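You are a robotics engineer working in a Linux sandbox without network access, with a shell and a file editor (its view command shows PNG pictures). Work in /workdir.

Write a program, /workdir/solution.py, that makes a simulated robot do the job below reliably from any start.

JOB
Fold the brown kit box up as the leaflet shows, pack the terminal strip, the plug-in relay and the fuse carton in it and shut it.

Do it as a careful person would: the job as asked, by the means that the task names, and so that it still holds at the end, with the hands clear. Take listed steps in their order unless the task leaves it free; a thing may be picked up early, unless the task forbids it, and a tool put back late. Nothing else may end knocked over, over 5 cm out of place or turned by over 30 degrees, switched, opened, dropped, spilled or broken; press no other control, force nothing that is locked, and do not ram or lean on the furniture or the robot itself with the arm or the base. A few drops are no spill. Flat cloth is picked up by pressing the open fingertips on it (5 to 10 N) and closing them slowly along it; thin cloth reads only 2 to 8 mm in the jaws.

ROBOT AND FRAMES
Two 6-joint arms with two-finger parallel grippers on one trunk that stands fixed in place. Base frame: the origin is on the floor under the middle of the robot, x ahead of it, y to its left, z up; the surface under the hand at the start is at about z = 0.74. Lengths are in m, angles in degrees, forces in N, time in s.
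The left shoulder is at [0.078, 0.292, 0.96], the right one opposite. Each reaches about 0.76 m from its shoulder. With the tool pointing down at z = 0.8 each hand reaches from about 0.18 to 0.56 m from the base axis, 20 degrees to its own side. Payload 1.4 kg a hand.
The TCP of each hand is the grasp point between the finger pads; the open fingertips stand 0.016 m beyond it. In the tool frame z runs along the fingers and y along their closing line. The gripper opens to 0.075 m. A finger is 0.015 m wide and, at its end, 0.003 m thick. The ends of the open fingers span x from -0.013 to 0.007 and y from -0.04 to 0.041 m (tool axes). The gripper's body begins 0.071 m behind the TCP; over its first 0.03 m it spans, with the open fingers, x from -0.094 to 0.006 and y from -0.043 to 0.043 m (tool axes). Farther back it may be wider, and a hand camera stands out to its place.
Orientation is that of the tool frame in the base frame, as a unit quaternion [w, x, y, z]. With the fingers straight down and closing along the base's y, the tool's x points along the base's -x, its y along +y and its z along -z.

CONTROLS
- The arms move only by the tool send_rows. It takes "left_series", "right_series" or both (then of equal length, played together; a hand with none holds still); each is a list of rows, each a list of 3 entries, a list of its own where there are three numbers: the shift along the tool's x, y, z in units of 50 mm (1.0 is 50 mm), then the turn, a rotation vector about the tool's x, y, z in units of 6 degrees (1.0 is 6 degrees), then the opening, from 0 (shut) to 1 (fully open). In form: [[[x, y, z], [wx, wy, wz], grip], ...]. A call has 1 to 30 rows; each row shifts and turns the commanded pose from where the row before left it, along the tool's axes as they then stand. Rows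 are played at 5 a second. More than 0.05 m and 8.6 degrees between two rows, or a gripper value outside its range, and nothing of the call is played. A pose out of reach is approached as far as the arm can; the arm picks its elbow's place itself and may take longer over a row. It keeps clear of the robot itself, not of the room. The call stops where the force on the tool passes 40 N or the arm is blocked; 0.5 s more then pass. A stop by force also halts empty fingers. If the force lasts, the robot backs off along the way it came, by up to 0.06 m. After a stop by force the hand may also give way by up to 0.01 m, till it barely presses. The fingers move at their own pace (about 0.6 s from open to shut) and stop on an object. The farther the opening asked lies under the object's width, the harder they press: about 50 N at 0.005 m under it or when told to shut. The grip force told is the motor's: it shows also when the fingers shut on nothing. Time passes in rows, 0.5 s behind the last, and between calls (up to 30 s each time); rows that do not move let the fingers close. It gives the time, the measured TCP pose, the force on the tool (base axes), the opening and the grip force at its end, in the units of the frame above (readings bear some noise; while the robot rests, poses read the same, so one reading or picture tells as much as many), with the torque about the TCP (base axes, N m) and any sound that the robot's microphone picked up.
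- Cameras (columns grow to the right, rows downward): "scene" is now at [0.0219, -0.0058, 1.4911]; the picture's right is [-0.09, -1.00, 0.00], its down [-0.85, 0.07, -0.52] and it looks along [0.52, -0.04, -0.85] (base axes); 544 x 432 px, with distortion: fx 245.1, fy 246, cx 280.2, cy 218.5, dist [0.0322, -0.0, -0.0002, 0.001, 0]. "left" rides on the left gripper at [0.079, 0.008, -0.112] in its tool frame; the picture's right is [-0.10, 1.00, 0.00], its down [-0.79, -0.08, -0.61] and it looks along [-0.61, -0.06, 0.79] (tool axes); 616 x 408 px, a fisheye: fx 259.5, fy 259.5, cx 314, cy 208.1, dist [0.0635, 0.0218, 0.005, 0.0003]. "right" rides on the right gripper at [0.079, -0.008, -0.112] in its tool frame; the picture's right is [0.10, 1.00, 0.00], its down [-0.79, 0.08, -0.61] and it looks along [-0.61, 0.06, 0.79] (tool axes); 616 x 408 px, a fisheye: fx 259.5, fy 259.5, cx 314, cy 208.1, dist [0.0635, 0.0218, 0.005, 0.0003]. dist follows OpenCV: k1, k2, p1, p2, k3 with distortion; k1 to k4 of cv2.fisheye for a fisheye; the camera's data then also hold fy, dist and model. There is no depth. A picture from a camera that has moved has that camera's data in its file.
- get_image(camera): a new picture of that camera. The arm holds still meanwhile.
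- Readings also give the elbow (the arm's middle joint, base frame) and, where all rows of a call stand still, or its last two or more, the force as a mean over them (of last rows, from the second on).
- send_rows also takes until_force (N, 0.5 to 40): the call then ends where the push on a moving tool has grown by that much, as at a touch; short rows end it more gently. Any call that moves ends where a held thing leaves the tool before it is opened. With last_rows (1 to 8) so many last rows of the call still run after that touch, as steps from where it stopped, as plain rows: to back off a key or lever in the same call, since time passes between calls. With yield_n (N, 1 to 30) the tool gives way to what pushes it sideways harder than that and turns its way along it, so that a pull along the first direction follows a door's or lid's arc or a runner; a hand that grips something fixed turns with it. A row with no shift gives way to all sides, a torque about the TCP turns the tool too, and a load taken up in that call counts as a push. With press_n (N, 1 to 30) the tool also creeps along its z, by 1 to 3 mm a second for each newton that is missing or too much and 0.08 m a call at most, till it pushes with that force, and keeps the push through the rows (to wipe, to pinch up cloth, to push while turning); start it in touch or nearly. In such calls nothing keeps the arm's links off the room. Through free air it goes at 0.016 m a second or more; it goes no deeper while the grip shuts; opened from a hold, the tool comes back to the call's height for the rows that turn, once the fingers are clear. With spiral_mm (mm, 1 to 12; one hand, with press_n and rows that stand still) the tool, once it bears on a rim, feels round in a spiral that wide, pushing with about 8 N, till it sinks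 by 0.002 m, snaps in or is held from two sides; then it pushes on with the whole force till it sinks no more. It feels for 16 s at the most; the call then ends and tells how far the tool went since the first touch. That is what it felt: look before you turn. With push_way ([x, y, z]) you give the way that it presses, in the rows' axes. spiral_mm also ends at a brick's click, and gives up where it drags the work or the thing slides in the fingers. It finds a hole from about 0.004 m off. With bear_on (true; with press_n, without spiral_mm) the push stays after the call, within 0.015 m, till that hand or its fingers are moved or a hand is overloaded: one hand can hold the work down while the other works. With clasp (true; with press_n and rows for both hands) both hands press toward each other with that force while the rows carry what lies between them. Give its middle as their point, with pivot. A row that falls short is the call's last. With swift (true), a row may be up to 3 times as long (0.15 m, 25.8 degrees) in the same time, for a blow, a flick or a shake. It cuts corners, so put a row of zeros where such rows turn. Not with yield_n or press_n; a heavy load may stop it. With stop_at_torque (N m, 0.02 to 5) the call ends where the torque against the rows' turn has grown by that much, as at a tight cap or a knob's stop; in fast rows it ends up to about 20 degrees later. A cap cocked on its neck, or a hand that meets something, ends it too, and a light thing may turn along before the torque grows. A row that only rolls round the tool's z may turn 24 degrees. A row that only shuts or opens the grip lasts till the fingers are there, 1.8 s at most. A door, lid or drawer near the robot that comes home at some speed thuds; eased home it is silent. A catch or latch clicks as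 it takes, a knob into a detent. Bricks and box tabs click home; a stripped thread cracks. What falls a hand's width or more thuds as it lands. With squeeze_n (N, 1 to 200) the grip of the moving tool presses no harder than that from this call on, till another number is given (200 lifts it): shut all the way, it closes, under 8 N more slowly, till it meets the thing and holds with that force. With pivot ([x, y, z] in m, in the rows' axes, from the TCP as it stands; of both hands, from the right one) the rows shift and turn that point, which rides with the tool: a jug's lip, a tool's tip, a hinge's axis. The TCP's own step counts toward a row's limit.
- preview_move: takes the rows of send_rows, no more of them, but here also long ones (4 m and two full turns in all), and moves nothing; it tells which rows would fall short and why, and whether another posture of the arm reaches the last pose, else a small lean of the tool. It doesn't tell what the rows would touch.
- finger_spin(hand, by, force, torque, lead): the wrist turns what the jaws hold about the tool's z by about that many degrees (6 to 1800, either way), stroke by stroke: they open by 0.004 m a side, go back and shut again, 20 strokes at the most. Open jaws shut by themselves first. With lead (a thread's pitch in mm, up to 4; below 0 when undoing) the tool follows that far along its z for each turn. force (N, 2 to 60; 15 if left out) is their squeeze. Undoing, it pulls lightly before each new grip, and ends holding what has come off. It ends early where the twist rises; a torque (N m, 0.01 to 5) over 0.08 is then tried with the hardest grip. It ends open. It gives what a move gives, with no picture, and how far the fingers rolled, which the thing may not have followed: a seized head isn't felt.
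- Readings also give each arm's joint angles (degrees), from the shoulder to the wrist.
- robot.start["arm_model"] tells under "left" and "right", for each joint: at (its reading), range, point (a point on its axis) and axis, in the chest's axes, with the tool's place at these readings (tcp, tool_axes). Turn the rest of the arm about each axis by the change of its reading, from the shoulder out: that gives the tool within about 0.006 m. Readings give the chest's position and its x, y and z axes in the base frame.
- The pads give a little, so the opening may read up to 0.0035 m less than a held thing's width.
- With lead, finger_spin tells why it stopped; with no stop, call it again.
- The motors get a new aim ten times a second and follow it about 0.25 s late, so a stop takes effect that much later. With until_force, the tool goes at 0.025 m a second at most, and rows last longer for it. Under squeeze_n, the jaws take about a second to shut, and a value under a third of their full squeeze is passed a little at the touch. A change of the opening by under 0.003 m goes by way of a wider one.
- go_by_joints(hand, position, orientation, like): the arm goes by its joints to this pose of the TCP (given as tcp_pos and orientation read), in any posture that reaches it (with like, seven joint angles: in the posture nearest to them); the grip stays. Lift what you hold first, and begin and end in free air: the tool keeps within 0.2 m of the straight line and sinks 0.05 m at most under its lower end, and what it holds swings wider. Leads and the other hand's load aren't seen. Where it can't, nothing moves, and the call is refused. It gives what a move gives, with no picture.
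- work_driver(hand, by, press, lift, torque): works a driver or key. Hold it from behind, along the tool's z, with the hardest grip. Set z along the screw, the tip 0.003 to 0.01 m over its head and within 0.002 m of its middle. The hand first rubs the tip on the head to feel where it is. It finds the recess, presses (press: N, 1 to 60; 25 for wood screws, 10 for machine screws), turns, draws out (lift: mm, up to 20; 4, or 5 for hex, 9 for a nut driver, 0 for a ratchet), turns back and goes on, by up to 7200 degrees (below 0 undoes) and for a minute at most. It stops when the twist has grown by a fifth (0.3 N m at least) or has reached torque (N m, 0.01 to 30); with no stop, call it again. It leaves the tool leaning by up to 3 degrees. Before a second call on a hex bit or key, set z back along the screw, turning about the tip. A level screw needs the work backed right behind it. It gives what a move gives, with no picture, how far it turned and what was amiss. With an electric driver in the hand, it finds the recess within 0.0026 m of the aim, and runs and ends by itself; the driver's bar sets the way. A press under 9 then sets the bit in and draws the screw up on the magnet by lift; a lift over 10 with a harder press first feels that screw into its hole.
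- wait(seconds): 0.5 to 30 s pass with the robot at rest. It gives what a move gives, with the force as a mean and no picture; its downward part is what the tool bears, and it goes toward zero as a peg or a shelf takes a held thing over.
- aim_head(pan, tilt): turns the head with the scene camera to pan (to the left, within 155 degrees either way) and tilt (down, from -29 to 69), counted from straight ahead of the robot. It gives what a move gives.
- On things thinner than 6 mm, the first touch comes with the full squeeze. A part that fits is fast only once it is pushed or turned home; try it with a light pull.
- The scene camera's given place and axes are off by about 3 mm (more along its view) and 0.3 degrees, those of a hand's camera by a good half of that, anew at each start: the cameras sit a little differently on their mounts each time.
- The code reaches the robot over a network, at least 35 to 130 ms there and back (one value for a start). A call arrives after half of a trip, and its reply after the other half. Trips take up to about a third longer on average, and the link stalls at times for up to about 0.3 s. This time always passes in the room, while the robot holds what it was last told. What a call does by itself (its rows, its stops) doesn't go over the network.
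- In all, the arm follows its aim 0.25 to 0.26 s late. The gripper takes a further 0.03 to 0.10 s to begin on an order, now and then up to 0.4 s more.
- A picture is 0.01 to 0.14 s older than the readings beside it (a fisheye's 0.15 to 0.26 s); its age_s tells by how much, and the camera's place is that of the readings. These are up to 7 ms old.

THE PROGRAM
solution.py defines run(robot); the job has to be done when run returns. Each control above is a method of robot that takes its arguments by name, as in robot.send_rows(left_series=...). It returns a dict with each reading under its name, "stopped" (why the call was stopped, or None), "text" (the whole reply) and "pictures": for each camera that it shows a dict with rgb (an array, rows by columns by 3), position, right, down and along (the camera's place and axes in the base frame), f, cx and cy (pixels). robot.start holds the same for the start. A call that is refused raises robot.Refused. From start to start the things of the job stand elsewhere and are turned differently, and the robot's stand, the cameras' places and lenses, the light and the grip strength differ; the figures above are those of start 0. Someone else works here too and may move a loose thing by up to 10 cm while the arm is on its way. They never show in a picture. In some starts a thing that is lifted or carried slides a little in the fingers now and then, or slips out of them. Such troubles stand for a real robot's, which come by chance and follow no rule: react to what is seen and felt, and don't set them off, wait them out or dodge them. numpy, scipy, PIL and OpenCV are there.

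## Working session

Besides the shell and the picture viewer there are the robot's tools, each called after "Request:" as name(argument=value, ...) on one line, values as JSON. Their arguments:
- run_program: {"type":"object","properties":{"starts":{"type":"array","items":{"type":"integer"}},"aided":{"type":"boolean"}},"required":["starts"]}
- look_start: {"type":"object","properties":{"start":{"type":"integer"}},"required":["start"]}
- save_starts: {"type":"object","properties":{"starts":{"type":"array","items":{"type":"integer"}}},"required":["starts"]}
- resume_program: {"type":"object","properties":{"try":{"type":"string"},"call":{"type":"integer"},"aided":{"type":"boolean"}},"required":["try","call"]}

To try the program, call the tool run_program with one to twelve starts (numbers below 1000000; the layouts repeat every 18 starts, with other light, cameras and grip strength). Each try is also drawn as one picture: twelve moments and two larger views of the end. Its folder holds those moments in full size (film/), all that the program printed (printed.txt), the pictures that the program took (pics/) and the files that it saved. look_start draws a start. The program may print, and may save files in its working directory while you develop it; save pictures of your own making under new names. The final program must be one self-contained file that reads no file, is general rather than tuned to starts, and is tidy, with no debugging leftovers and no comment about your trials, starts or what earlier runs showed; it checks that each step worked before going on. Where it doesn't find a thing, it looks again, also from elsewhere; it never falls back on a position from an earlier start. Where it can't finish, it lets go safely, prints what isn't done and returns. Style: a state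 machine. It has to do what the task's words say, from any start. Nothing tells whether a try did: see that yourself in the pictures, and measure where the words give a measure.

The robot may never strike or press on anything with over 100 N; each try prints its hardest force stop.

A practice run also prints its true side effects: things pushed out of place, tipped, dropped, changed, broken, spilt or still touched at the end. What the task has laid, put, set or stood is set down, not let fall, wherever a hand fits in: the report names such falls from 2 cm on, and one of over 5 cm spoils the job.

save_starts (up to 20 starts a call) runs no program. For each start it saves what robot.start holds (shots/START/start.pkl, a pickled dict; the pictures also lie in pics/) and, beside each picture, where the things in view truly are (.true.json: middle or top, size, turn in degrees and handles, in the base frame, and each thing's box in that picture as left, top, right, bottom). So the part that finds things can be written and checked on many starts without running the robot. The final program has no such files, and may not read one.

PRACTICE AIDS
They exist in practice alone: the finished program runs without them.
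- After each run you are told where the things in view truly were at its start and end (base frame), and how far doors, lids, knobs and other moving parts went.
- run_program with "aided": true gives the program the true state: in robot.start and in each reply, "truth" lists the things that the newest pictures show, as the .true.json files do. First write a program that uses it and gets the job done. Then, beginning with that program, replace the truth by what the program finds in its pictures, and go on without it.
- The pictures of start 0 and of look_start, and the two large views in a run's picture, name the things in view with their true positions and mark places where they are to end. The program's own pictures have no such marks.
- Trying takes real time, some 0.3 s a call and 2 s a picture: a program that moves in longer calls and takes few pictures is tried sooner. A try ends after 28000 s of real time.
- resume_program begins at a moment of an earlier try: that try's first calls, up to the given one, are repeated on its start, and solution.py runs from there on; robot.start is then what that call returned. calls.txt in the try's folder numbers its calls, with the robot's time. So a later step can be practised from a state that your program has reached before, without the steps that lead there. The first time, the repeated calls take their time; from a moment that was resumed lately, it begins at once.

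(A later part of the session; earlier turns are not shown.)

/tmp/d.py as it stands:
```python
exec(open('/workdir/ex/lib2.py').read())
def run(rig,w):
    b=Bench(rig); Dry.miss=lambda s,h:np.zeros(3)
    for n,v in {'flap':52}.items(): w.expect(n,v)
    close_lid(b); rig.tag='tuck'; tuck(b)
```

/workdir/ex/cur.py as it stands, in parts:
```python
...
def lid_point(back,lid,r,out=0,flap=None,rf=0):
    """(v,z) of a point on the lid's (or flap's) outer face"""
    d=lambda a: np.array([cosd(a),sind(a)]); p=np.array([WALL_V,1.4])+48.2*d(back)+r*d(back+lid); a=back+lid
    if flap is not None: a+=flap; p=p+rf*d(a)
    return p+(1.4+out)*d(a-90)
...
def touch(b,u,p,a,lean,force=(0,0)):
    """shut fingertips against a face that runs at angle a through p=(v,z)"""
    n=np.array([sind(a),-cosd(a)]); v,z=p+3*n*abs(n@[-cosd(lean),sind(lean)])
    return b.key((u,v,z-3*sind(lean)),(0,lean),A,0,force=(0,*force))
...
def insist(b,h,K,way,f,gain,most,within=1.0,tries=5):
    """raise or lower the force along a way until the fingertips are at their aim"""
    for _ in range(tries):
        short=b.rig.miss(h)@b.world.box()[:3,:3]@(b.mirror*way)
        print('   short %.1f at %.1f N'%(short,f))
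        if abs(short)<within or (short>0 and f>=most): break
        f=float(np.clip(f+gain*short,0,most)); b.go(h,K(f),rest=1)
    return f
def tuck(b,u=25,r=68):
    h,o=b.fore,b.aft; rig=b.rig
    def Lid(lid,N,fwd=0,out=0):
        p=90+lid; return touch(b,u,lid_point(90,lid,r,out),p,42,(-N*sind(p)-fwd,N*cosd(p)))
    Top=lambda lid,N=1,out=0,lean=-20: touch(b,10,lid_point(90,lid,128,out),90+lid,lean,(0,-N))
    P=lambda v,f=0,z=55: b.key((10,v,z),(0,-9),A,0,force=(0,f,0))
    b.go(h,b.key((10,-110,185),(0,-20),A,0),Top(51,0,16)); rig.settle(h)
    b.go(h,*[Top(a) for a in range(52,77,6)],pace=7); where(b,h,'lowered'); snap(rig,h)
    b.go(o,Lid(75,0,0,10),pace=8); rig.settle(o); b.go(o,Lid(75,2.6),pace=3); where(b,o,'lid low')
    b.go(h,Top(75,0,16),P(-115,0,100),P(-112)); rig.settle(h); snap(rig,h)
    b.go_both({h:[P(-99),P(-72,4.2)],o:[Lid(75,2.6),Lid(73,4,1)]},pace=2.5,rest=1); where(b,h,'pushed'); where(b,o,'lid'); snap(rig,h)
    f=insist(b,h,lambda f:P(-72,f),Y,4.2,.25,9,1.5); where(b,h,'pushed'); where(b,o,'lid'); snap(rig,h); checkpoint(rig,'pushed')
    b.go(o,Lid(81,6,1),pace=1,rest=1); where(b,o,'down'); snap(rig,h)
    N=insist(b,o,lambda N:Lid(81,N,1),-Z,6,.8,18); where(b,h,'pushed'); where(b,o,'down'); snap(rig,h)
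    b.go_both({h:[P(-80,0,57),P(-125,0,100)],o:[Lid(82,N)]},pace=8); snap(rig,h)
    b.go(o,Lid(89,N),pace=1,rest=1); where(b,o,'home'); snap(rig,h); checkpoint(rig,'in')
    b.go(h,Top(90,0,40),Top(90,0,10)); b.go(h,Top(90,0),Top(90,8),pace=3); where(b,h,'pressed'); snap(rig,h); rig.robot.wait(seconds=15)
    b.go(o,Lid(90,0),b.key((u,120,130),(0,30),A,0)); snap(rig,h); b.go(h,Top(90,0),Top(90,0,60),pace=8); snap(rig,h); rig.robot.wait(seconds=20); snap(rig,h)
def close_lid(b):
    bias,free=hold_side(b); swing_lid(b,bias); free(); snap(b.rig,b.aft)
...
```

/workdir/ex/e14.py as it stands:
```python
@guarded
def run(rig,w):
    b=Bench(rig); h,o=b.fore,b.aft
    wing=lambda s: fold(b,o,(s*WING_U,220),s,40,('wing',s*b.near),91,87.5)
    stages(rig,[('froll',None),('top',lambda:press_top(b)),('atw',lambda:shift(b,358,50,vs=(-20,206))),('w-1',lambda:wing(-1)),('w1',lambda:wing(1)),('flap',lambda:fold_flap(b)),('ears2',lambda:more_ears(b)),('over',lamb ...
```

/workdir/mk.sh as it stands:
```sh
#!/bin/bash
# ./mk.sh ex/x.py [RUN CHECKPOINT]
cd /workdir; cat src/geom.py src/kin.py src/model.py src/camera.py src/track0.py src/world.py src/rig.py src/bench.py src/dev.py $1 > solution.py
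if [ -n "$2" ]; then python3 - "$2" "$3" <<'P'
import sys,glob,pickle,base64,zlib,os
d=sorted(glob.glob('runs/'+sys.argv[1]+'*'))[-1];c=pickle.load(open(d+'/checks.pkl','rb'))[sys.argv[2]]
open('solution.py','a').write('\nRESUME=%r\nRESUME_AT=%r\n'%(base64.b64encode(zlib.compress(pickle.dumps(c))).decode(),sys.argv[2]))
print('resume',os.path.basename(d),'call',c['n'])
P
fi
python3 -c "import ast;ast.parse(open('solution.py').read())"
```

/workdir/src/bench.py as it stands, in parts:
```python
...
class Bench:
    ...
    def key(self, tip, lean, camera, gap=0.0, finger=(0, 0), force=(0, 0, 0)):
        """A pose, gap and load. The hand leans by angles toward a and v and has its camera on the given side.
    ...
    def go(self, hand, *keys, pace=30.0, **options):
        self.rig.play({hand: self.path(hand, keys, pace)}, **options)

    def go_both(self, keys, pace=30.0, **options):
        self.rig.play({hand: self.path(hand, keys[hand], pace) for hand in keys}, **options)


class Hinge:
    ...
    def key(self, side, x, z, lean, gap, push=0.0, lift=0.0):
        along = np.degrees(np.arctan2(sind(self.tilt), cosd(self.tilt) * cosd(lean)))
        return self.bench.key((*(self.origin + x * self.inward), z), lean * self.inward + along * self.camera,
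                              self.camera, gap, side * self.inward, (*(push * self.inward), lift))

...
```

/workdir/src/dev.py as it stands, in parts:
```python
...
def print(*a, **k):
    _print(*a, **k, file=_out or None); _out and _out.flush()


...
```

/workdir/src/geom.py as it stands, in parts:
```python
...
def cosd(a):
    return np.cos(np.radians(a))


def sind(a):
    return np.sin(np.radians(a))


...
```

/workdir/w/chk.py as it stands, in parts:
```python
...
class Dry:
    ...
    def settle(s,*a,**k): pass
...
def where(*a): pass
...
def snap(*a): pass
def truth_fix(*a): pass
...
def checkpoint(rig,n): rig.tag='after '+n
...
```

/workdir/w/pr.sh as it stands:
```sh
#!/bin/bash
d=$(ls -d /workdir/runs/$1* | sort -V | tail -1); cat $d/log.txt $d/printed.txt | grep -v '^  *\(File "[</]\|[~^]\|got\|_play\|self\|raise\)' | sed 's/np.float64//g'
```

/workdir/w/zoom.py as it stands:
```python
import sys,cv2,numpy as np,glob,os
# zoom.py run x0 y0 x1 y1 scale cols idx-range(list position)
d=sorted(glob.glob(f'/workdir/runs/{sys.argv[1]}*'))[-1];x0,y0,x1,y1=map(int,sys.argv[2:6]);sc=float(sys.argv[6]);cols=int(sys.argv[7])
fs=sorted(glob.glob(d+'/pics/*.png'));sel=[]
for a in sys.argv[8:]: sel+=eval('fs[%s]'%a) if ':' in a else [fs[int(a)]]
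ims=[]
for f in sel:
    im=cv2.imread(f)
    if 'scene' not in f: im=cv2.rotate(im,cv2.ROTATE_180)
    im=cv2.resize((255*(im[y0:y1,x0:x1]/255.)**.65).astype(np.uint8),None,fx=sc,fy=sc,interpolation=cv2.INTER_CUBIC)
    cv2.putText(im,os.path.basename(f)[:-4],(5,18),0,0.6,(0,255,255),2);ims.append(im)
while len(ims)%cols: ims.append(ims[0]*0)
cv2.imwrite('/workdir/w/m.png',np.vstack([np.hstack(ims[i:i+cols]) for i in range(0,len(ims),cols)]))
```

```bash
cd /workdir; w/pr.sh;  python3 w/zoom.py 061 60 0 540 408 0.7 4 1:13
```

```text
#587 lowered left tip [  7.1 -36.3  86.7] off [-2.9  5.6  1.1] gap 0.0 q [21 36 92 44 68 18]
#588  left truth ([0.404, 0.055, 0.741], 174.0, 0) {'front': 89.5, 'top': 80.1, 'inner': 98.9, 'back': 90.7, 'lid': 73.4, 'flap': 52.7, 's+': 89.2, 'fe+': 89.6, 'be+': 94.4, 'w+': 95.4}
#590 lid low right tip [26.6 18.9 65.6] off [ 1.6  2.4 -4.3] gap 0.0 q [ 32  36 108   6  59  47]
#596  left truth ([0.404, 0.056, 0.741], 174.0, 0) {'lid': 75.0}
#597 pushed left tip [ 10.  -83.9  51.4] off [ -0.  -11.9  -4. ] gap 0.0 q [20 39 93 45 81 16]
#597 lid right tip [26.1 21.  68.6] off [ 1.1  3.7 -3.4] gap 0.0 q [ 32  36 108   7  58  47]
#598  left truth ([0.404, 0.054, 0.741], 173.0, 0) {'front': 90.5, 'lid': 71.7, 'flap': 84.5}
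   short 11.9 at 4.2 N
   short 7.5 at 7.2 N
   short 4.9 at 9.0 N
#600 pushed left tip [  7.5 -76.9  52.3] off [-2.5 -4.9 -3.2] gap 0.0 q [21 39 93 44 80 17]
#600 lid right tip [26.2 25.6 68.8] off [ 1.2  8.3 -3.2] gap 0.0 q [ 31  35 108   8  58  47]
#601  left truth ([0.404, 0.048, 0.741], 173.0, 0) {}
== checkpoint pushed at call 601
#602 down right tip [26.5 25.6 64.7] off [ 1.5 10.8  1.4] gap 0.0 q [ 31  36 109   7  59  47]
#603  left truth ([0.404, 0.047, 0.741], 172.0, 0) {'lid': 73.9, 'flap': 87.0, 'be+': 95.5}
   short 1.4 at 6.0 N
   short 1.4 at 7.1 N
   short 1.1 at 8.3 N
   short 0.7 at 9.2 N
#606 pushed left tip [  7.2 -73.4  53.4] off [-2.8 -1.4 -2.1] gap 0.0 q [21 39 93 44 79 17]
#606 down right tip [26.9 25.8 63.9] off [ 1.9 11.   0.7] gap 0.0 q [ 31  36 109   8  58  47]
#607  left truth ([0.404, 0.047, 0.741], 172.0, 0) {}
#609  left truth ([0.402, 0.05, 0.741], 173.0, 0) {'front': 89.5, 'lid': 85.6, 'flap': 37.6, 's-': 89.6}
#610 home right tip [28.9 21.7 51.9] off [ 3.9  8.1 -2.3] gap 0.0 q [ 32  38 108   6  59  47]
#611  left truth ([0.402, 0.05, 0.741], 173.0, 0) {'flap': 32.2}
== checkpoint in at call 611
#613 pressed left tip [  7.9 -46.1  55.5] off [-2.1  0.4  1.4] gap 0.0 q [20 39 95 39 69 17]
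#614  left truth ([0.402, 0.05, 0.741], 173.0, 0) {'lid': 87.5, 'flap': 11.6}
#617  left truth ([0.402, 0.051, 0.741], 173.0, 0) {'front': 90.5, 'flap': 9.7}
#619  left truth ([0.402, 0.054, 0.741], 173.0, 0) {'front': 89.5, 'back': 84.7, 'lid': 71.1, 'flap': 24.8, 'be+': 90.7}
#621  left truth ([0.402, 0.054, 0.741], 173.0, 0) {'be+': 89.8}
== checkpoint tuck at call 621
```

View /workdir/w/m.png

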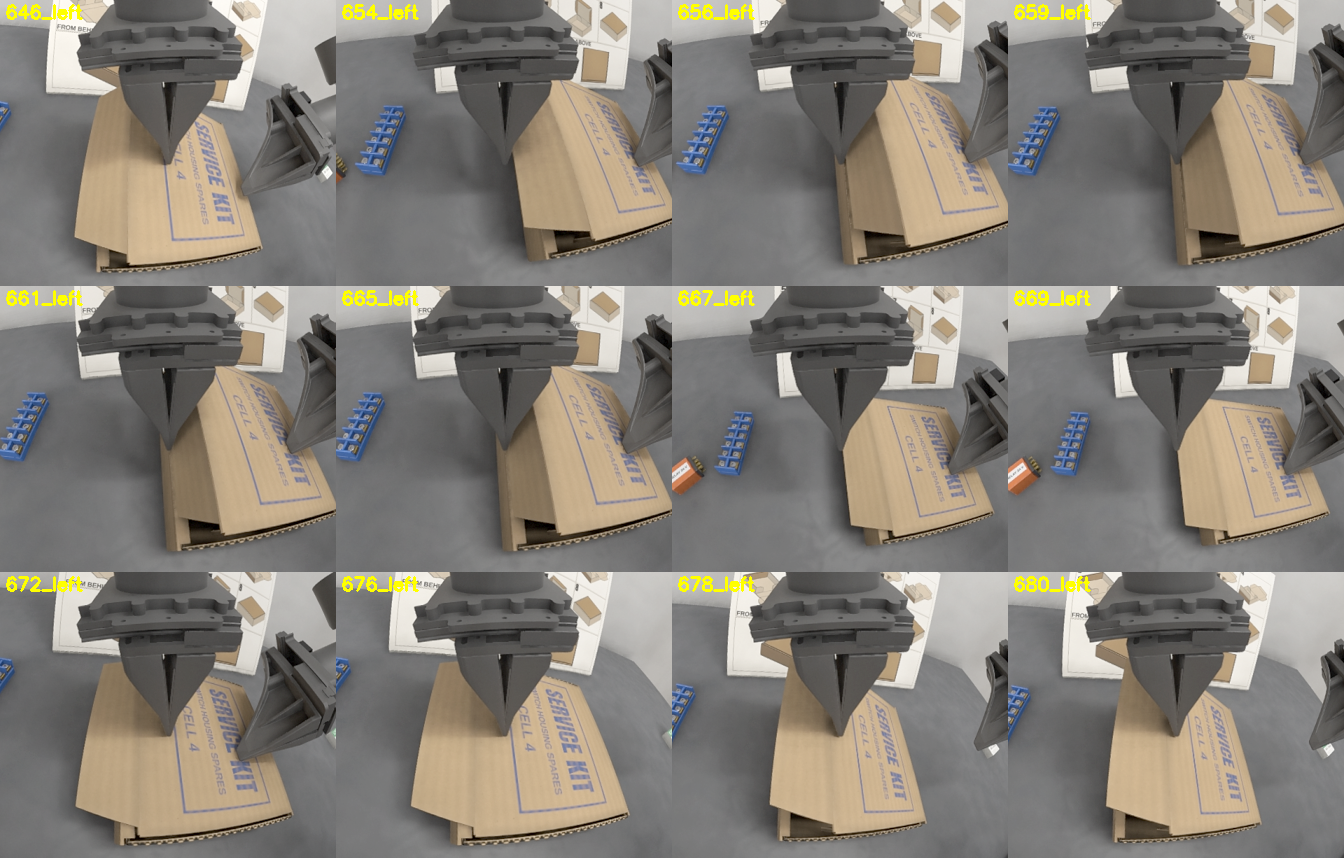

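```bash
cd /workdir; python3 - <<'E'
s=open('ex/lib2.py').read()
i=s.index('def tuck(b,u=25,r=68):'); j=s.index('def close_lid(b):')
new='''def tuck(b,u=25,r=62):
    h,o=b.fore,b.aft; rig=b.rig
    def Lid(lid,N,fwd=0,out=0):
        p=90+lid; return touch(b,u,lid_point(90,lid,r,out),p,46,(-N*sind(p)-fwd,N*cosd(p)))
    Top=lambda lid,N=1,out=0,lean=-20: touch(b,10,lid_point(90,lid,128,out),90+lid,lean,(0,-N))
    P=lambda v,f=0,z=62,up=0: b.key((10,v,z),(0,-9),A,0,force=(0,f,up))
    b.go(h,b.key((10,-110,185),(0,-20),A,0),Top(51,0,16)); rig.settle(h)
    b.go(h,*[Top(a) for a in range(51,76,6)],pace=7); where(b,h,'lowered'); snap(rig,h)
    b.go(o,Lid(73,0,0,10),pace=8); rig.settle(o); b.go(o,Lid(72,2.4),pace=3); where(b,o,'lid low')
    b.go(h,Top(72,0,16),P(-115,0,105),P(-112)); rig.settle(h); truth_fix(rig,h); checkpoint(rig,'ready')
    b.go_both({h:[P(-99),P(-72,4.2,up=.5)],o:[Lid(72,2.6),Lid(70,3.4,1)]},pace=2.5,rest=1); where(b,h,'pushed'); where(b,o,'lid'); snap(rig,h)
    f=insist(b,h,lambda f:P(-72,f,up=.5),Y,4.2,.2,7,1.5); where(b,h,'pushed'); where(b,o,'lid'); snap(rig,h); checkpoint(rig,'pushed')
    b.go_both({h:[P(-72,f,54,1.5)],o:[Lid(81,7,1)]},pace=1,rest=1); where(b,h,'pushed'); where(b,o,'down'); snap(rig,h)
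    N=insist(b,o,lambda N:Lid(83,N,1),-Z,7,.8,18); where(b,h,'pushed'); where(b,o,'down'); snap(rig,h)
    b.go_both({h:[P(-80,0,57),P(-125,0,100)],o:[Lid(83,N)]},pace=8); snap(rig,h)
    b.go(o,Lid(89,N),pace=1,rest=1); where(b,o,'home'); snap(rig,h); checkpoint(rig,'in')
    b.go(h,Top(90,0,40),Top(90,0,10)); b.go(h,Top(90,0),Top(90,8),pace=3); where(b,h,'pressed'); snap(rig,h); rig.robot.wait(seconds=15)
    b.go(o,Lid(90,0),b.key((u,120,130),(0,30),A,0)); snap(rig,h); b.go(h,Top(90,0),Top(90,0,60),pace=8); snap(rig,h); rig.robot.wait(seconds=20); snap(rig,h)
'''
open('ex/lib2.py','w').write(s[:i]+new+s[j:])
E
python3 w/chk.py /tmp/d.py "[(403,50,174),(390,50,180)]"; cat ex/lib2.py ex/e14.py > ex/cur.py; ./mk.sh ex/cur.py 059 over
```

```text
(403, 50, 174)
   tuck hands 62 [25. 23. 71.]
   after in hands 61 [25. 20. 54.]
(390, 50, 180)
   tuck hands 62 [25. 23. 71.]
   after in hands 61 [25. 20. 54.]
resume 059_start1 call 581
```

Request:
resume_program(try="059_start1", call=581, aided=true)

```text
start 1: the program ran to its end; ended at 1090 s after 39 calls; force stops 0; side effects: none; picture: runs/062_start1/film.png
truly, at the start (base frame, m): brown kit box middle [0.376, 0.073, 0.741], turned -179.0 degrees; terminal strip middle [0.473, 0.29, 0.75], turned 171.0 degrees; brown kit box inside top [0.376, 0.071, 0.743], turned -179.0 degrees; plug-in relay middle [0.428, 0.355, 0.75], turned -50.0 degrees; fuse carton middle [0.4, -0.413, 0.75], turned -79.0 degrees; brown kit box right back ear middle [0.263, -0.035, 0.741], turned to 0.0 degrees (shut 90.0, open 0.0); brown kit box right lid wing middle [0.275, -0.139, 0.741], turned to 0.0 degrees (shut 90.0, open 0.0); brown kit box back wall middle [0.378, -0.033, 0.741], turned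 to -0.0 degrees (shut 90.0, open 0.0); brown kit box lid middle [0.38, -0.134, 0.741], turned to 0.0 degrees (shut 90.0, open 0.0); brown kit box right side middle [0.26, 0.07, 0.741], turned to 0.0 degrees (shut 90.0, open 0.0); brown kit box lid flap middle [0.382, -0.23, 0.741], turned to 0.0 degrees (shut 90.0, open 0.0); brown kit box left lid wing middle [0.486, -0.134, 0.741], turned to 0.0 degrees (shut 90.0, open 0.0); brown kit box left back ear middle [0.493, -0.03, 0.741], turned to 0.0 degrees (shut 90.0, open 0.0); brown kit box right front ear middle [0.258, 0.178, 0.741], turned to -0.0 degrees (shut 90.0, open 0.0); brown kit box left side middle [0.491, 0.075, 0.741], turned to 0.0 degrees (shut 90.0, open 0.0); brown kit box front wall middle [0.373, 0.178, 0.741], turned to -0.0 degrees (shut 90.0, open 0.0)
truly, at the end (base frame, m): brown kit box middle [0.408, 0.089, 0.741], turned 173.0 degrees; terminal strip middle [0.473, 0.29, 0.75], turned 171.0 degrees; brown kit box inside top [0.408, 0.088, 0.743], turned 173.0 degrees; plug-in relay middle [0.428, 0.355, 0.75], turned -50.0 degrees; fuse carton middle [0.4, -0.413, 0.75], turned -79.0 degrees; brown kit box lid middle [0.407, 0.082, 0.786], turned to 94.9 degrees (shut 90.0, open 0.0); brown kit box wall top middle [0.417, 0.167, 0.79], turned to 80.1 degrees (shut 90.0, open 0.0); brown kit box inner wall middle [0.417, 0.164, 0.767], turned to 98.9 degrees (shut 90.0, open 0.0); brown kit box lid flap middle [0.416, 0.159, 0.763], turned to 84.8 degrees (shut 90.0, open 0.0); brown kit box front wall middle [0.418, 0.171, 0.766], turned to 89.5 degrees (shut 90.0, open 0.0); brown kit box right lid wing middle [0.322, 0.095, 0.768], turned to 94.4 degrees (shut 90.0, open 0.0);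 brown kit box right front ear middle [0.355, 0.175, 0.766], turned to 89.6 degrees (shut 90.0, open 0.0); brown kit box right side middle [0.317, 0.1, 0.766], turned to 89.7 degrees (shut 90.0, open 0.0); brown kit box back wall middle [0.398, 0.007, 0.766], turned to 87.5 degrees (shut 90.0, open 0.0); brown kit box left side middle [0.499, 0.078, 0.766], turned to 89.7 degrees (shut 90.0, open 0.0); brown kit box right back ear middle [0.334, 0.019, 0.766], turned to 89.4 degrees (shut 90.0, open 0.0)
truly, parts that move: brown kit box right back ear turns from 90 (shut) to 0 (open) degrees: 0 at the start, 0 to 94.9 on the way, 89.4 at the end; brown kit box right lid wing turns from 90 (shut) to 0 (open) degrees: 0 at the start, 0 to 95.4 on the way, 94.4 at the end; brown kit box back wall turns from 90 (shut) to 0 (open) degrees: -0 at the start, -0 to 90.7 on the way, 87.5 at the end; brown kit box lid turns from 90 (shut) to 0 (open) degrees: 0 at the start, 0 to 95 on the way, 94.9 at the end; brown kit box right side turns from 90 (shut) to 0 (open) degrees: 0 at the start, 0 to 89.7 on the way, 89.7 at the end; brown kit box lid flap turns from 90 (shut) to 0 (open) degrees: 0 at the start, 0 to 103.9 on the way, 84.8 at the end; brown kit box left lid wing turns from 90 (shut) to 0 (open) degrees: 0 at the start, 0 to 0 on the way, 0 at the end; brown kit box left back ear turns from 90 (shut) to 0 (open) degrees: 0 at the start, 0 to 0 on the way, 0 at the end
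```

```bash
cd /workdir; w/pr.sh;  python3 w/zoom.py 062 60 0 540 408 0.7 4 2:14
```

```text
#587 lowered left tip [ 10.  -38.4  89.5] off [0.  2.9 1.7] gap 0.6 q [21 36 92 46 68 18]
#588  left truth ([0.404, 0.054, 0.741], 174.0, 0) {'front': 89.5, 'top': 80.1, 'inner': 98.9, 'back': 90.7, 'lid': 72.8, 'flap': 52.7, 's+': 89.2, 'fe+': 89.6, 'be+': 94.4, 'w+': 95.4}
#590 lid low right tip [28.3 26.2 65.3] off [ 3.3  2.8 -6.2] gap 0.0 q [ 30  35 112   1  55  47]
#593  left truth ([0.404, 0.054, 0.741], 174.0, 0) {'lid': 73.5}
== checkpoint ready at call 595
#596 pushed left tip [  9.8 -71.9  60.8] off [-0.2  0.1 -1.7] gap 0.3 q [21 38 92 46 79 16]
#596 lid right tip [25.6 26.9 72.8] off [ 0.6  2.8 -0.5] gap 0.0 q [ 30  35 111   1  54  47]
#597  left truth ([0.407, 0.059, 0.741], 174.0, 0) {'lid': 64.7, 'flap': 103.9, 's-': 89.6}
   short -0.1 at 4.2 N
#597 pushed left tip [  9.8 -71.9  60.8] off [-0.2  0.1 -1.7] gap 0.3 q [21 38 92 46 79 16]
#597 lid right tip [25.6 26.9 72.8] off [ 0.6  2.8 -0.5] gap 0.0 q [ 30  35 111   1  54  47]
#598  left truth ([0.407, 0.059, 0.741], 174.0, 0) {}
== checkpoint pushed at call 598
#599 pushed left tip [  9.2 -73.4  55.5] off [-0.8 -1.4  1.1] gap 0.0 q [20 39 93 45 79 16]
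#599 down right tip [26.1 26.3 68.8] off [1.1 5.6 6.3] gap 0.0 q [ 30  36 111   1  54  47]
#600  left truth ([0.407, 0.059, 0.741], 174.0, 0) {'lid': 66.7, 'flap': 102.2}
   short 6.3 at 7.0 N
   short 5.7 at 12.1 N
   short -6.8 at 16.7 N
   short -5.2 at 11.3 N
   short -3.9 at 7.1 N
#605 pushed left tip [  9.5 -71.8  55.1] off [-0.5  0.2  0.6] gap 0.0 q [20 39 93 45 79 16]
#605 down right tip [25.4 25.1 58.2] off [ 0.4  4.8 -2.2] gap 0.0 q [ 31  37 111  -1  55  47]
#606  left truth ([0.407, 0.057, 0.741], 174.0, 0) {'back': 86.8, 'lid': 86.1, 'flap': 95.8, 'be+': 89.3}
#608  left truth ([0.409, 0.091, 0.741], 173.0, 0) {'lid': 83.9, 'flap': 91.5}
#609 home right tip [25.7 21.5 54. ] off [ 0.7  1.9 -0.2] gap 0.0 q [ 31  38 112  -3  55  48]
#610  left truth ([0.409, 0.091, 0.741], 173.0, 0) {}
== checkpoint in at call 610
#612 pressed left tip [  8.4 -48.8  49. ] off [-1.6 -2.3 -5.1] gap 0.6 q [19 40 95 39 69 16]
#613  left truth ([0.408, 0.09, 0.741], 173.0, 0) {'back': 87.6, 'lid': 94.9, 'flap': 84.8, 'w+': 94.5}
#616  left truth ([0.408, 0.09, 0.741], 173.0, 0) {}
#618  left truth ([0.408, 0.089, 0.741], 173.0, 0) {}
#620  left truth ([0.408, 0.089, 0.741], 173.0, 0) {}
== checkpoint tuck at call 620
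```

View /workdir/w/m.png

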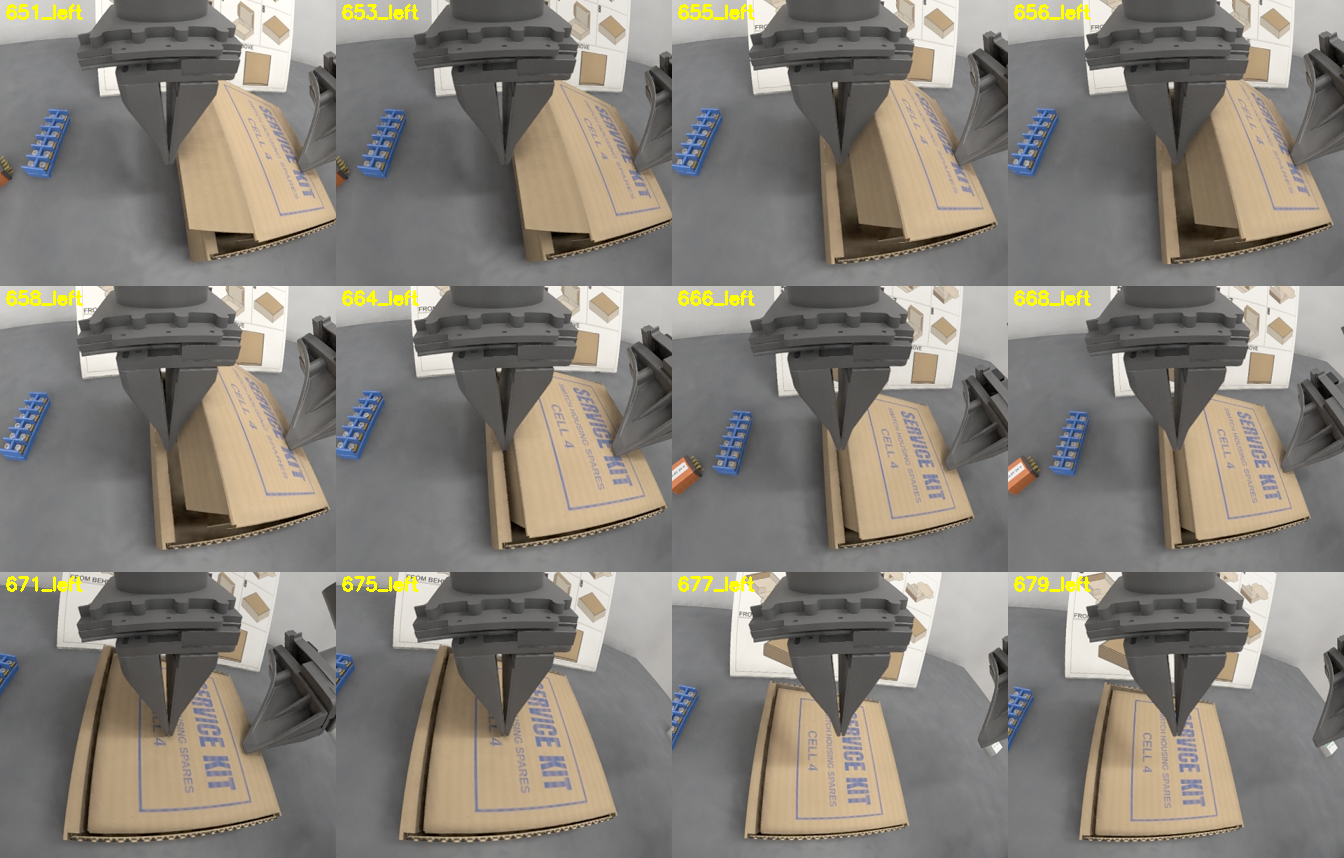

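```bash
cd /workdir; cat w/top.py; python3 w/top.py; cat ex/e13.py; python3 - <<'E'
import json,glob
for s in range(18):
    T={}
    for f in sorted(glob.glob(f'shots/{s}/pics/*.true.json')):
        d=json.load(open(f)); d=d if isinstance(d,list) else d.get('things',d)
        for t in d: T[t['name']]=t
    def g(n):
        t=T.get(n)
        return '--' if not t else '%4d %4d %4d'%(t['centre'][0]*1000,t['centre'][1]*1000,t['yaw'])
    print(s,' | '.join(g(n) for n in ['brown kit box','terminal strip','plug-in relay','fuse carton','leaflet']),[n for n in T if not n.startswith('brown') and n not in ('terminal strip','plug-in relay','fuse carton','leaflet')])
print({k:T[k] for k in ('terminal strip','plug-in relay','fuse carton','leaflet')})
E
```

```text
exec(open('/workdir/w/tools.py').read())
P=json.load(open('w/poses.json'));ims=[]
S=4.0
xs=np.arange(900,50,-S);ys=np.arange(650,-650,-S)
G=np.stack([*np.meshgrid(xs,ys,indexing='ij'),np.full((len(xs),len(ys)),740.)],-1)
px=lambda p:(int((650-p[1])/S),int((900-p[0])/S))
for s in range(18):
    st=pickle.load(open(f'shots/{s}/start.pkl','rb'));p=Picture(st['pictures']['scene'])
    uv=p.pixels(apply(inverse(p.pose),G)).astype(np.float32)
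    im=cv2.remap((255*(p.rgb/255)**.7).astype(np.uint8)[...,::-1].copy(),uv[...,0],uv[...,1],cv2.INTER_LINEAR)
    B=frame(turn(Z,P[s][2]),(P[s][0]*1000,P[s][1]*1000,740))
    for n in PANELS: cv2.polylines(im,[np.array([px(apply(B,[*q,0])) for q in PANELS[n][3]])],True,(0,255,255),1)
    seen={}
    for f in glob.glob(f'shots/{s}/pics/*.true.json'):
        d=json.load(open(f))
        for t in (d if isinstance(d,list) else d['things']): seen[t['name']]=t
    for n,t in seen.items():
        if 'kit box' in n and 'leaf' not in n or 'centre' not in t or 'size' not in t: continue
        T=frame(turn(Z,t['yaw']),np.array(t['centre'])*1000);a,b=np.array(t['size'][:2])*500
        cv2.polylines(im,[np.array([px(apply(T,[i*a,j*b,0])) for i,j in((1,1),(1,-1),(-1,-1),(-1,1))])],True,(0,0,255),1)
    for x in (200,400,600): cv2.circle(im,px((x,0)),2,(0,255,0),-1)
    for y in (300,-300): cv2.circle(im,px((60,y)),3,(0,255,0),-1); cv2.circle(im,px((400,y)),2,(0,255,0),-1)
    cv2.putText(im,str(s),(3,16),0,.6,(255,0,0),2);ims.append(im)
ims+=[ims[0]*0]*2
cv2.imwrite('w/m.png',np.vstack([np.hstack(ims[i:i+4]) for i in range(0,20,4)]))
@guarded
def run(rig,w):
    b=Bench(rig); h,o=b.fore,b.aft
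    side=lambda s,xt,xe: fold(b,h,(s*SIDE_U,-30),-s*A,-V,(12,20),48,('side',s*b.near),xt,xe)
    def front():
        for i in range(3):
            an=w.angles(); a=an['top']+an['inner']+an['front']
            if a>11: break
            prise(b,h,Hinge(b,(18,-INNER_V+3),V,A,0),49.2,a,leans=(38,42),S=(10,8))
    stages(rig,[('at1',None),('side1',lambda:side(1,340,385)),('fears',lambda:ears(b,-1)),('bears',lambda:ears(b,1)),('fprise',front),('fraise',lambda:raise_front(b)),('froll',lambda:roll_front(b))])
0  431   54 -157 |  384  279 -168 |  653  136 -153 |  504 -406  -38 | -- []
1  376   73 -179 |  473  290  171 |  428  355  -50 |  400 -413  -79 | -- []
2  471   77 -179 |  462  348  107 |  613  302 -148 |  542 -301   33 | -- []
3  358  101  148 |  518  327 -160 |  481  413   36 |  461 -443  -52 | -- []
4  350   92  -26 |  462  495  166 |  303  435  138 |  379 -280  147 | -- []
5  315   63  149 |  550   37   86 |  506  215   51 |  416 -265  171 | -- []
6  375  141  149 |  419  499  -38 |  256  463  -94 |  480 -253   99 | -- []
7  297   98 -180 |  465  314   45 |  253  444  -47 |  461 -225 -154 | -- []
8  494  100 -172 |  651  350 -111 |  460  376  -83 |  354 -308  109 | -- []
9  349  -72 -150 |  581  129   85 |  464  182    6 |  357 -458   92 | -- []
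10  315   99  170 |  416  386   76 |  239  372   78 |  456 -353 -102 | -- []
11  444  134 -179 |  509  439  -33 |  388  418   89 |  631 -232  156 | -- []
12  313   -6  157 |  440  286  -85 |  554  158  175 |  408 -381  -53 | -- []
13  357   29 -148 |  541  273 -151 |  394  400   94 |  639 -394    8 | -- []
14  471  -21  178 |  563  293   98 |  332  194  -84 |  509 -415 -130 | -- []
15  407   43 -146 |  661  222   11 |  411  310  -68 |  481 -348   71 | -- []
16  354  147 -175 |  551  376  -83 |  451  382    2 |  486 -447   37 | -- []
17  474 -143  -25 |  617  302  -91 |  534  384  -99 |  627 -397  137 | -- []Traceback (most recent call last):
  File "<stdin>", line 11, in <module>
KeyError: 'leaflet'
```

View /workdir/w/m.png

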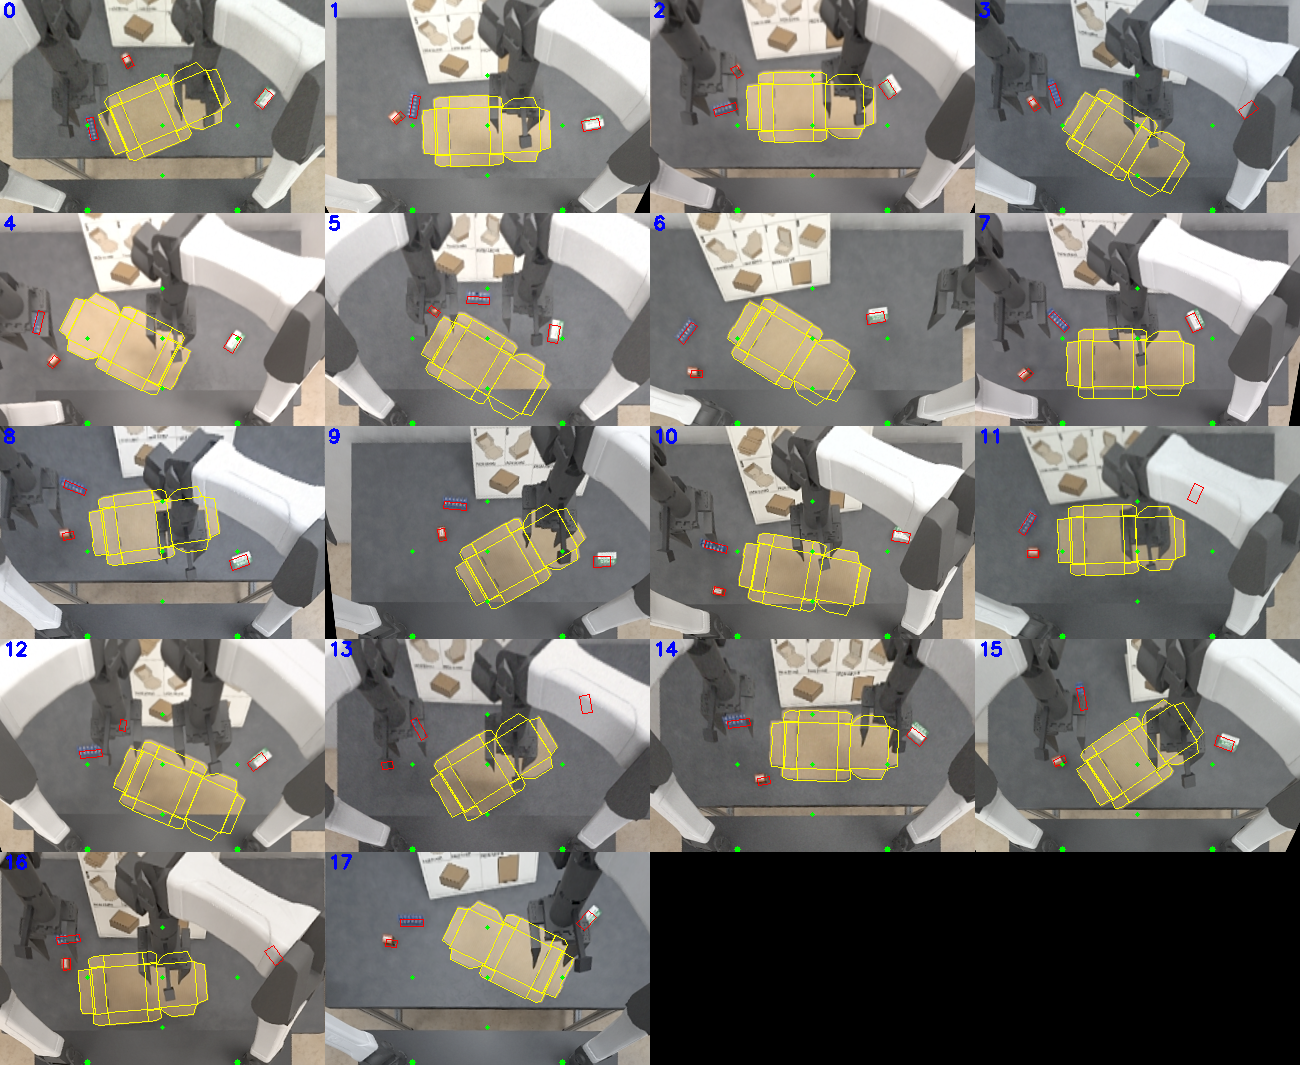

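```bash
cd /workdir; w/pr.sh 047 | cut -c1-210 | grep -v "bite e\|back left\|astride\|shut " | head -90; ls -d runs/*; grep -n "def prise" -A16 runs/047_start1/solution.py
```

```text
#53 squeezed left tip [-72.7 -28.9   1.9] off [-3.3  1.1 -1.6] gap 63.0 q [ 35  65  57  61  92 -54]
#54 leant [0.5, -2.3, 14.5] left tip [-71.3 -25.4   1. ] off [-1.9  4.6 -3.6] gap 47.6 q [ 42  44 101  17 108 -48]
#55  left truth ([0.353, 0.051, 0.741], 180.0, 0) {'s-': 10.6}
#57  left truth ([0.352, 0.051, 0.741], 180.0, 0) {'s-': 10.6}
#65 squeezed left tip [-71.9 -27.8   2.5] off [-3.3  2.2 -1. ] gap 63.3 q [ 35  65  57  62  92 -53]
#66 leant [2.9, -1.0, 14.9] left tip [-71.7 -23.8   3. ] off [-3.2  6.2 -1.8] gap 55.2 q [ 43  43 104  12 111 -48]
#67  left truth ([0.354, 0.051, 0.741], 180.0, 0) {'s-': 54.6}
#69  left truth ([0.354, 0.051, 0.741], 180.0, 0) {'s-': 23.7}
#77 top 149 left tip [-114.6  -24.4   21.2] off [0.5 5.4 1.5] gap 3.4 q [ 39  46 139 -68 101 -69]
#79  left truth ([0.401, 0.051, 0.741], 178.0, 0) {'s-': 148.1, 'fe-': -27.8, 'be-': -28.1}
#82  left truth ([0.401, 0.05, 0.741], 179.0, 0) {'s-': 88.5, 'fe-': -13.3, 'be-': -13.5}
== checkpoint side-1 at call 85
#94 squeezed left tip [ 75.  -32.9   1.9] off [ 5.6 -2.9 -2.2] gap 65.0 q [ 44  26 128  14  79 -44]
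#95 leant [-5.2, -0.8, 19.2] left tip [ 74.9 -34.9   1.1] off [ 5.5 -4.9 -4.1] gap 58.5 q [ 35  45  95  53  63 -54]
#96  left truth ([0.401, 0.05, 0.741], 179.0, 0) {'s+': 39.0, 's-': 88.4, 'fe-': -13.3}
#98  left truth ([0.402, 0.05, 0.742], 179.0, 0) {'s+': 14.9, 's-': 88.4}
#111 squeezed left tip [ 74.7 -33.2   2.2] off [ 6.9 -3.2 -2. ] gap 64.1 q [ 44  26 128  13  79 -44]
#112 leant [-5.5, 0.0, 18.5] left tip [ 73.1 -35.4   0.9] off [ 5.3 -5.4 -4.5] gap 55.2 q [ 33  49  90  59  61 -57]
#113  left truth ([0.401, 0.05, 0.741], 179.0, 0) {'s+': 60.3, 's-': 88.4, 'fe-': -13.3}
#115  left truth ([0.402, 0.05, 0.741], 179.0, 0) {'s+': 26.6, 's-': 88.3}
#124 top 122 left tip [ 78.1 -29.8  26.9] off [-0.5  0.2  0.4] gap 2.5 q [ 29  50  86  61  55 -60]
#126  left truth ([0.409, 0.044, 0.741], 179.0, 0) {'s+': 119.8, 's-': 87.9, 'fe-': -13.2}
#129  left truth ([0.407, 0.048, 0.741], 179.0, 0) {'s+': 70.8, 's-': 87.9}
#138 pinned left tip [ 43.  -32.4   2.1] off [ 3.8 -2.4 -2.2] gap 74.8 q [ 38  30 122  16  76 -49]
#140 bent left tip [ 47.7 -35.6   2.7] off [ 8.5 -5.6 -2.9] gap 26.3 q [ 28  62  67  73  59 -61]
asked 151.54761904761907 25.263478558065486 5.9 [-4.0, -1.6, 18.2]
#142  left truth ([0.407, 0.049, 0.741], 179.0, 0) {'s+': 146.4, 'fe+': -27.9, 'be+': -27.9, 's-': 87.8, 'fe-': -13.1}
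#144  left truth ([0.408, 0.049, 0.742], 179.0, 0) {'s+': 87.4, 'fe+': -11.6, 'be+': -11.6, 's-': 87.8, 'fe-': -13.1}
== checkpoint side1 at call 147
#154  left truth ([0.385, 0.05, 0.742], 180.0, 0) {'s+': 87.2, 'fe+': -11.6, 's-': 87.8, 'fe-': -13.1}
== checkpoint mid at call 156
#159 pin right tip [  0.4 112.    0.9] off [ 0.4  4.  -3.4] gap 0.0 q [ 23  43 105  19  65  27]
#166 swept left tip [-63.3 -58.6  27.9] off [ 4.9 -7.9  0.9] gap 2.5 q [21 50 78 51 88 67]
#167  left truth ([0.383, 0.048, 0.741], -179.0, 0) {'be+': -11.6, 's-': 88.1, 'fe-': 130.7, 'be-': -13.4}
#172  left truth ([0.383, 0.048, 0.741], -179.0, 0) {'be+': -11.6, 's-': 86.9, 'fe-': 79.0, 'be-': -13.4}
#182 swept left tip [ 74.1 -53.3  26. ] off [ 0.   4.2 -1. ] gap 2.2 q [ 39  32 112  35  88  -7]
#183  left truth ([0.382, 0.048, 0.741], -179.0, 0) {'s+': 89.1, 'fe+': 139.2, 'be+': -11.6, 'fe-': 79.0, 'be-': -13.3}
#188  left truth ([0.382, 0.048, 0.741], -179.0, 0) {'s+': 87.7, 'fe+': 83.2, 'be+': -11.6, 'be-': -13.3}
== checkpoint fears at call 192
#195 pin left tip [   0.6 -112.1   -0.7] off [ 0.6 -4.1 -4.9] gap 0.0 q [  9  39 113  21  62  13]
#203 swept right tip [-60.4  58.3  26. ] off [ 7.9  7.7 -1. ] gap 2.5 q [33 62 57 62 91 76]
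#204  right truth ([0.379, 0.049, 0.741], 179.0, 0) {'s+': 87.6, 'fe+': 83.1, 's-': 85.8, 'fe-': 78.9, 'be-': 129.3}
#209  right truth ([0.378, 0.05, 0.742], 179.0, 0) {'s+': 87.6, 'fe+': 83.1, 's-': 84.3, 'fe-': 78.9, 'be-': 77.9}
#217 swept right tip [77.6 54.6 25.8] off [ 3.6 -2.9 -1.2] gap 2.2 q [52 44 90 45 90  4]
#218  right truth ([0.374, 0.05, 0.741], 178.0, 0) {'s+': 88.6, 'fe+': 83.0, 'be+': 140.4, 's-': 84.3, 'fe-': 78.8, 'be-': 77.8}
#223  right truth ([0.375, 0.05, 0.742], 178.0, 0) {'s+': 87.9, 'fe+': 83.0, 'be+': 83.9, 's-': 84.3, 'fe-': 78.8, 'be-': 77.8}
== checkpoint bears at call 227
#235 squeezed left tip [  19.7 -114.3    1.3] off [ 1.7 -1.8 -1.6] gap 67.8 q [ 15  36 113  30  86  14]
#236 leant [-1.8, 5.0, 20.5] left tip [  22.2 -111.9    0.6] off [ 4.2  0.6 -4.1] gap 58.0 q [ 33  53  88  61 119  39]
#237  left truth ([0.375, 0.053, 0.742], 178.0, 0) {'top': 38.8, 'inner': 13.5, 's+': 87.9, 'fe+': 82.9, 's-': 84.3, 'fe-': 78.8}
#239  left truth ([0.375, 0.052, 0.742], 178.0, 0) {'top': 14.5, 'inner': -1.1, 's+': 87.9, 'fe+': 82.9, 's-': 84.3, 'fe-': 78.8}
== checkpoint fprise at call 241
#252 front left tip [  15.  -147.1   51.2] off [ 1.   4.1 -0.8] gap 2.5 q [  6  30 112  36  67   6]
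#253  left truth ([0.375, 0.052, 0.741], 178.0, 0) {'front': 13.2, 'top': 40.8, 'inner': 13.5, 's+': 87.8, 'fe+': 82.9, 'be+': 83.8, 's-': 84.3, 'fe-': 78.7, 'be-': 77.7}
#255 front left tip [  16.  -101.7   86.2] off [ 2.  -1.3  1.3] gap 2.5 q [ 23  29 101  49  90  23]
#256  left truth ([0.375, 0.052, 0.741], 178.0, 0) {'front': 57.7, 'top': 30.0, 'inner': 6.0, 's+': 85.8, 'fe+': 85.1, 'be+': 83.8, 's-': 81.7, 'fe-': 82.6, 'be-': 77.7}
#258 front left tip [ 17.9 -60.6  90.7] off [3.9 6.5 3.6] gap 2.5 q [ 36  43  80  68 106  38]
#259  left truth ([0.375, 0.052, 0.741], 178.0, 0) {'front': 90.1, 'top': 22.1, 'inner': 2.1, 's+': 85.2, 'fe+': 90.4, 'be+': 83.8, 's-': 81.7, 'fe-': 91.7, 'be-': 77.7}
#261  left truth ([0.375, 0.052, 0.741], 178.0, 0) {'front': 90.6, 'top': 21.9, 'inner': 2.1, 's+': 85.2, 'fe+': 91.0, 'be+': 83.8, 's-': 81.7, 'fe-': 92.3, 'be-': 77.7}
#267  left truth ([0.375, 0.052, 0.741], 178.0, 0) {'front': 50.5, 'top': 19.6, 'inner': 2.6, 's+': 85.2, 'fe+': 83.3, 'be+': 83.8, 's-': 81.7, 'fe-': 80.5, 'be-': 77.7}
== checkpoint fraise at call 269
#280 roll left tip [ 13.2 -73.8  84.9] off [ 1.2  0.7 -1.2] gap 50.1 q [  6  31 114  30  48   6]
#281  left truth ([0.375, 0.052, 0.741], 178.0, 0) {'front': 86.6, 'top': 24.0, 'inner': 4.1, 's+': 84.1, 'fe+': 89.1, 'be+': 83.7, 's-': 81.1, 'fe-': 88.9, 'be-': 77.7}
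#282 roll left tip [ 12.9 -50.3  58.4] off [ 0.9 -1.5  2.8] gap 42.6 q [ 15  32 112  29  63  16]
#283  left truth ([0.375, 0.052, 0.741], 178.0, 0) {'front': 91.2, 'top': 59.7, 'inner': 25.1, 's+': 83.9, 'fe+': 99.6, 'be+': 83.7, 's-': 83.9, 'fe-': 98.7, 'be-': 77.7}
#284 roll left tip [ 14.4 -48.   26.8] off [ 2.4  1.9 -9.1] gap 36.7 q [ 25  37 104  36  84  25]
#285  left truth ([0.375, 0.052, 0.741], 178.0, 0) {'front': 87.5, 'top': 88.6, 'inner': 47.8, 's+': 88.9, 'fe+': 89.4, 'be+': 83.7, 's-': 88.9, 'fe-': 89.4, 'be-': 77.7}
#286 roll left tip [ 12.8 -57.5  17. ] off [ 0.8  0.5 -3.7] gap 25.8 q [ 27  39 102  37  88  26]
#287  left truth ([0.375, 0.052, 0.741], 178.0, 0) {'front': 88.6, 'top': 96.9, 'inner': 59.1, 's+': 90.0, 'fe+': 89.5, 'be+': 83.7, 's-': 90.0, 'fe-': 89.5, 'be-': 77.7}
#288 roll left tip [ 12.3 -72.6  18.7] off [0.3 0.9 3.3] gap 8.4 q [ 26  38 103  37  88  25]
#289  left truth ([0.375, 0.052, 0.741], 177.0, 0) {'front': 90.0, 'top': 69.4, 'inner': 110.7, 's+': 89.4, 'fe+': 89.6, 'be+': 83.7, 's-': 89.8, 'fe-': 89.6, 'be-': 77.7}
#291  left truth ([0.375, 0.052, 0.741], 177.0, 0) {'front': 90.0, 'top': 69.4, 'inner': 110.7, 's+': 89.4, 'fe+': 89.6, 'be+': 83.7, 's-': 89.8, 'fe-': 89.6, 'be-': 77.7}
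#293  left truth ([0.375, 0.052, 0.741], 177.0, 0) {'front': 88.0, 'top': 68.7, 'inner': 90.7, 's+': 89.4, 'fe+': 89.5, 'be+': 83.7, 's-': 89.8, 'fe-': 89.5, 'be-': 77.7}
#296  left truth ([0.375, 0.052, 0.741], 177.0, 0) {'front': 52.3, 'top': 49.8, 'inner': 62.0, 's+': 87.7, 'fe+': 85.6, 'be+': 83.7, 's-': 88.4, 'fe-': 86.2, 'be-': 77.7}
== checkpoint froll at call 298
runs/002_start0
runs/003_start2
runs/004_start1
runs/005_start1
runs/006_start1
runs/007_start1
runs/008_start1
runs/009_start1
runs/010_start1
runs/011_start1
runs/012_start1
runs/013_start1
runs/014_start1
runs/015_start1
runs/016_start1
runs/017_start1
runs/018_start1
runs/019_start1
runs/020_start1
runs/021_start1
runs/022_start1
runs/023_start1
runs/024_start1
runs/025_start1
runs/026_start1
runs/027_start1
runs/028_start1
runs/029_start1
runs/030_start1
runs/031_start1
runs/032_start1
runs/033_start1
runs/034_start1
runs/035_start1
runs/036_start1
runs/037_start1
runs/038_start1
runs/039_start1
runs/040_start1
runs/041_start1
runs/042_start1
runs/043_start1
runs/044_start1
runs/045_start1
runs/046_start1
runs/047_start1
runs/048_start1
runs/049_start1
runs/050_start1
runs/051_start1
runs/052_start1
runs/053_start1
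runs/054_start1
runs/055_start1
runs/056_start1
runs/057_start1
runs/058_start1
runs/059_start1
runs/060_start1
runs/061_start1
runs/062_start1
878:def prise(b,h,H,L,a0,N=21,leans=(22,30),S=(13,9),P=3):
879-    rig=b.rig; d=70-L*cosd(a0); top=L*sind(a0); k=int(top>4); lean=leans[k]
880-    b.go(h,H.inner(d,top+28,-4,75)); rig.settle(h); rig.look(h)
881-    b.go(h,H.inner(d,9,-4,75),pace=8); rig.settle(h)
882-    b.go(h,H.inner(d,2,-4,75),H.inner(d,CARD,-4.5,75,0,-N),pace=3)
883-    rig.arms[h].gap=0
884-    b.go(h,with_gap(H.inner(d,CARD,-3,71,P,-N),0),rest=3,squeeze_n=S[k]); where(b,h,'squeezed'); g=rig.gap(h)
885-    b.go(h,with_gap(H.inner(d,CARD,lean,g-2,P,-N),0),pace=2); where(b,h,'leant '+str(rig.reply[h+'_force'])); snap(rig,h)
886-    rig.arms[h].gap=rig.gap(h)
887-    b.go(h,H.inner(d,CARD,lean*.5,75,0,-N),H.inner(d,CARD,0,75),H.inner(d-3,60,-4,75),pace=12); truth_fix(rig,h)
888-def bite(H,L,a,lean,e,down=2,push=0,at=(0,0)):
889-    s=min(a-lean,90)
890-    x=-L*cosd(a)-1.4*sind(a)-e*sind(lean); z=0.4+L*sind(a)-1.4*cosd(a)-e*cosd(lean)
891-    g=(e*cosd(s)+CARD)/sind(s); k=H.outer(x+at[0],max(z+at[1],0),lean,min(75,g),push,-down)
892-    return with_gap(k,float(np.clip(g-6,0,75)))
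893-def grab(b,h,H,L,a0,at=(0,0)):
894-    rig=b.rig; l0=np.clip(a0-33,-20,-4); ez=at[1]+L*sind(a0); e=min(ez/cosd(l0),0.55*L); x0=at[0]-L*cosd(a0)-1.4*sind(a0)-e*sind(l0); z0=max(ez-e*cosd(l0)-1,0)
```

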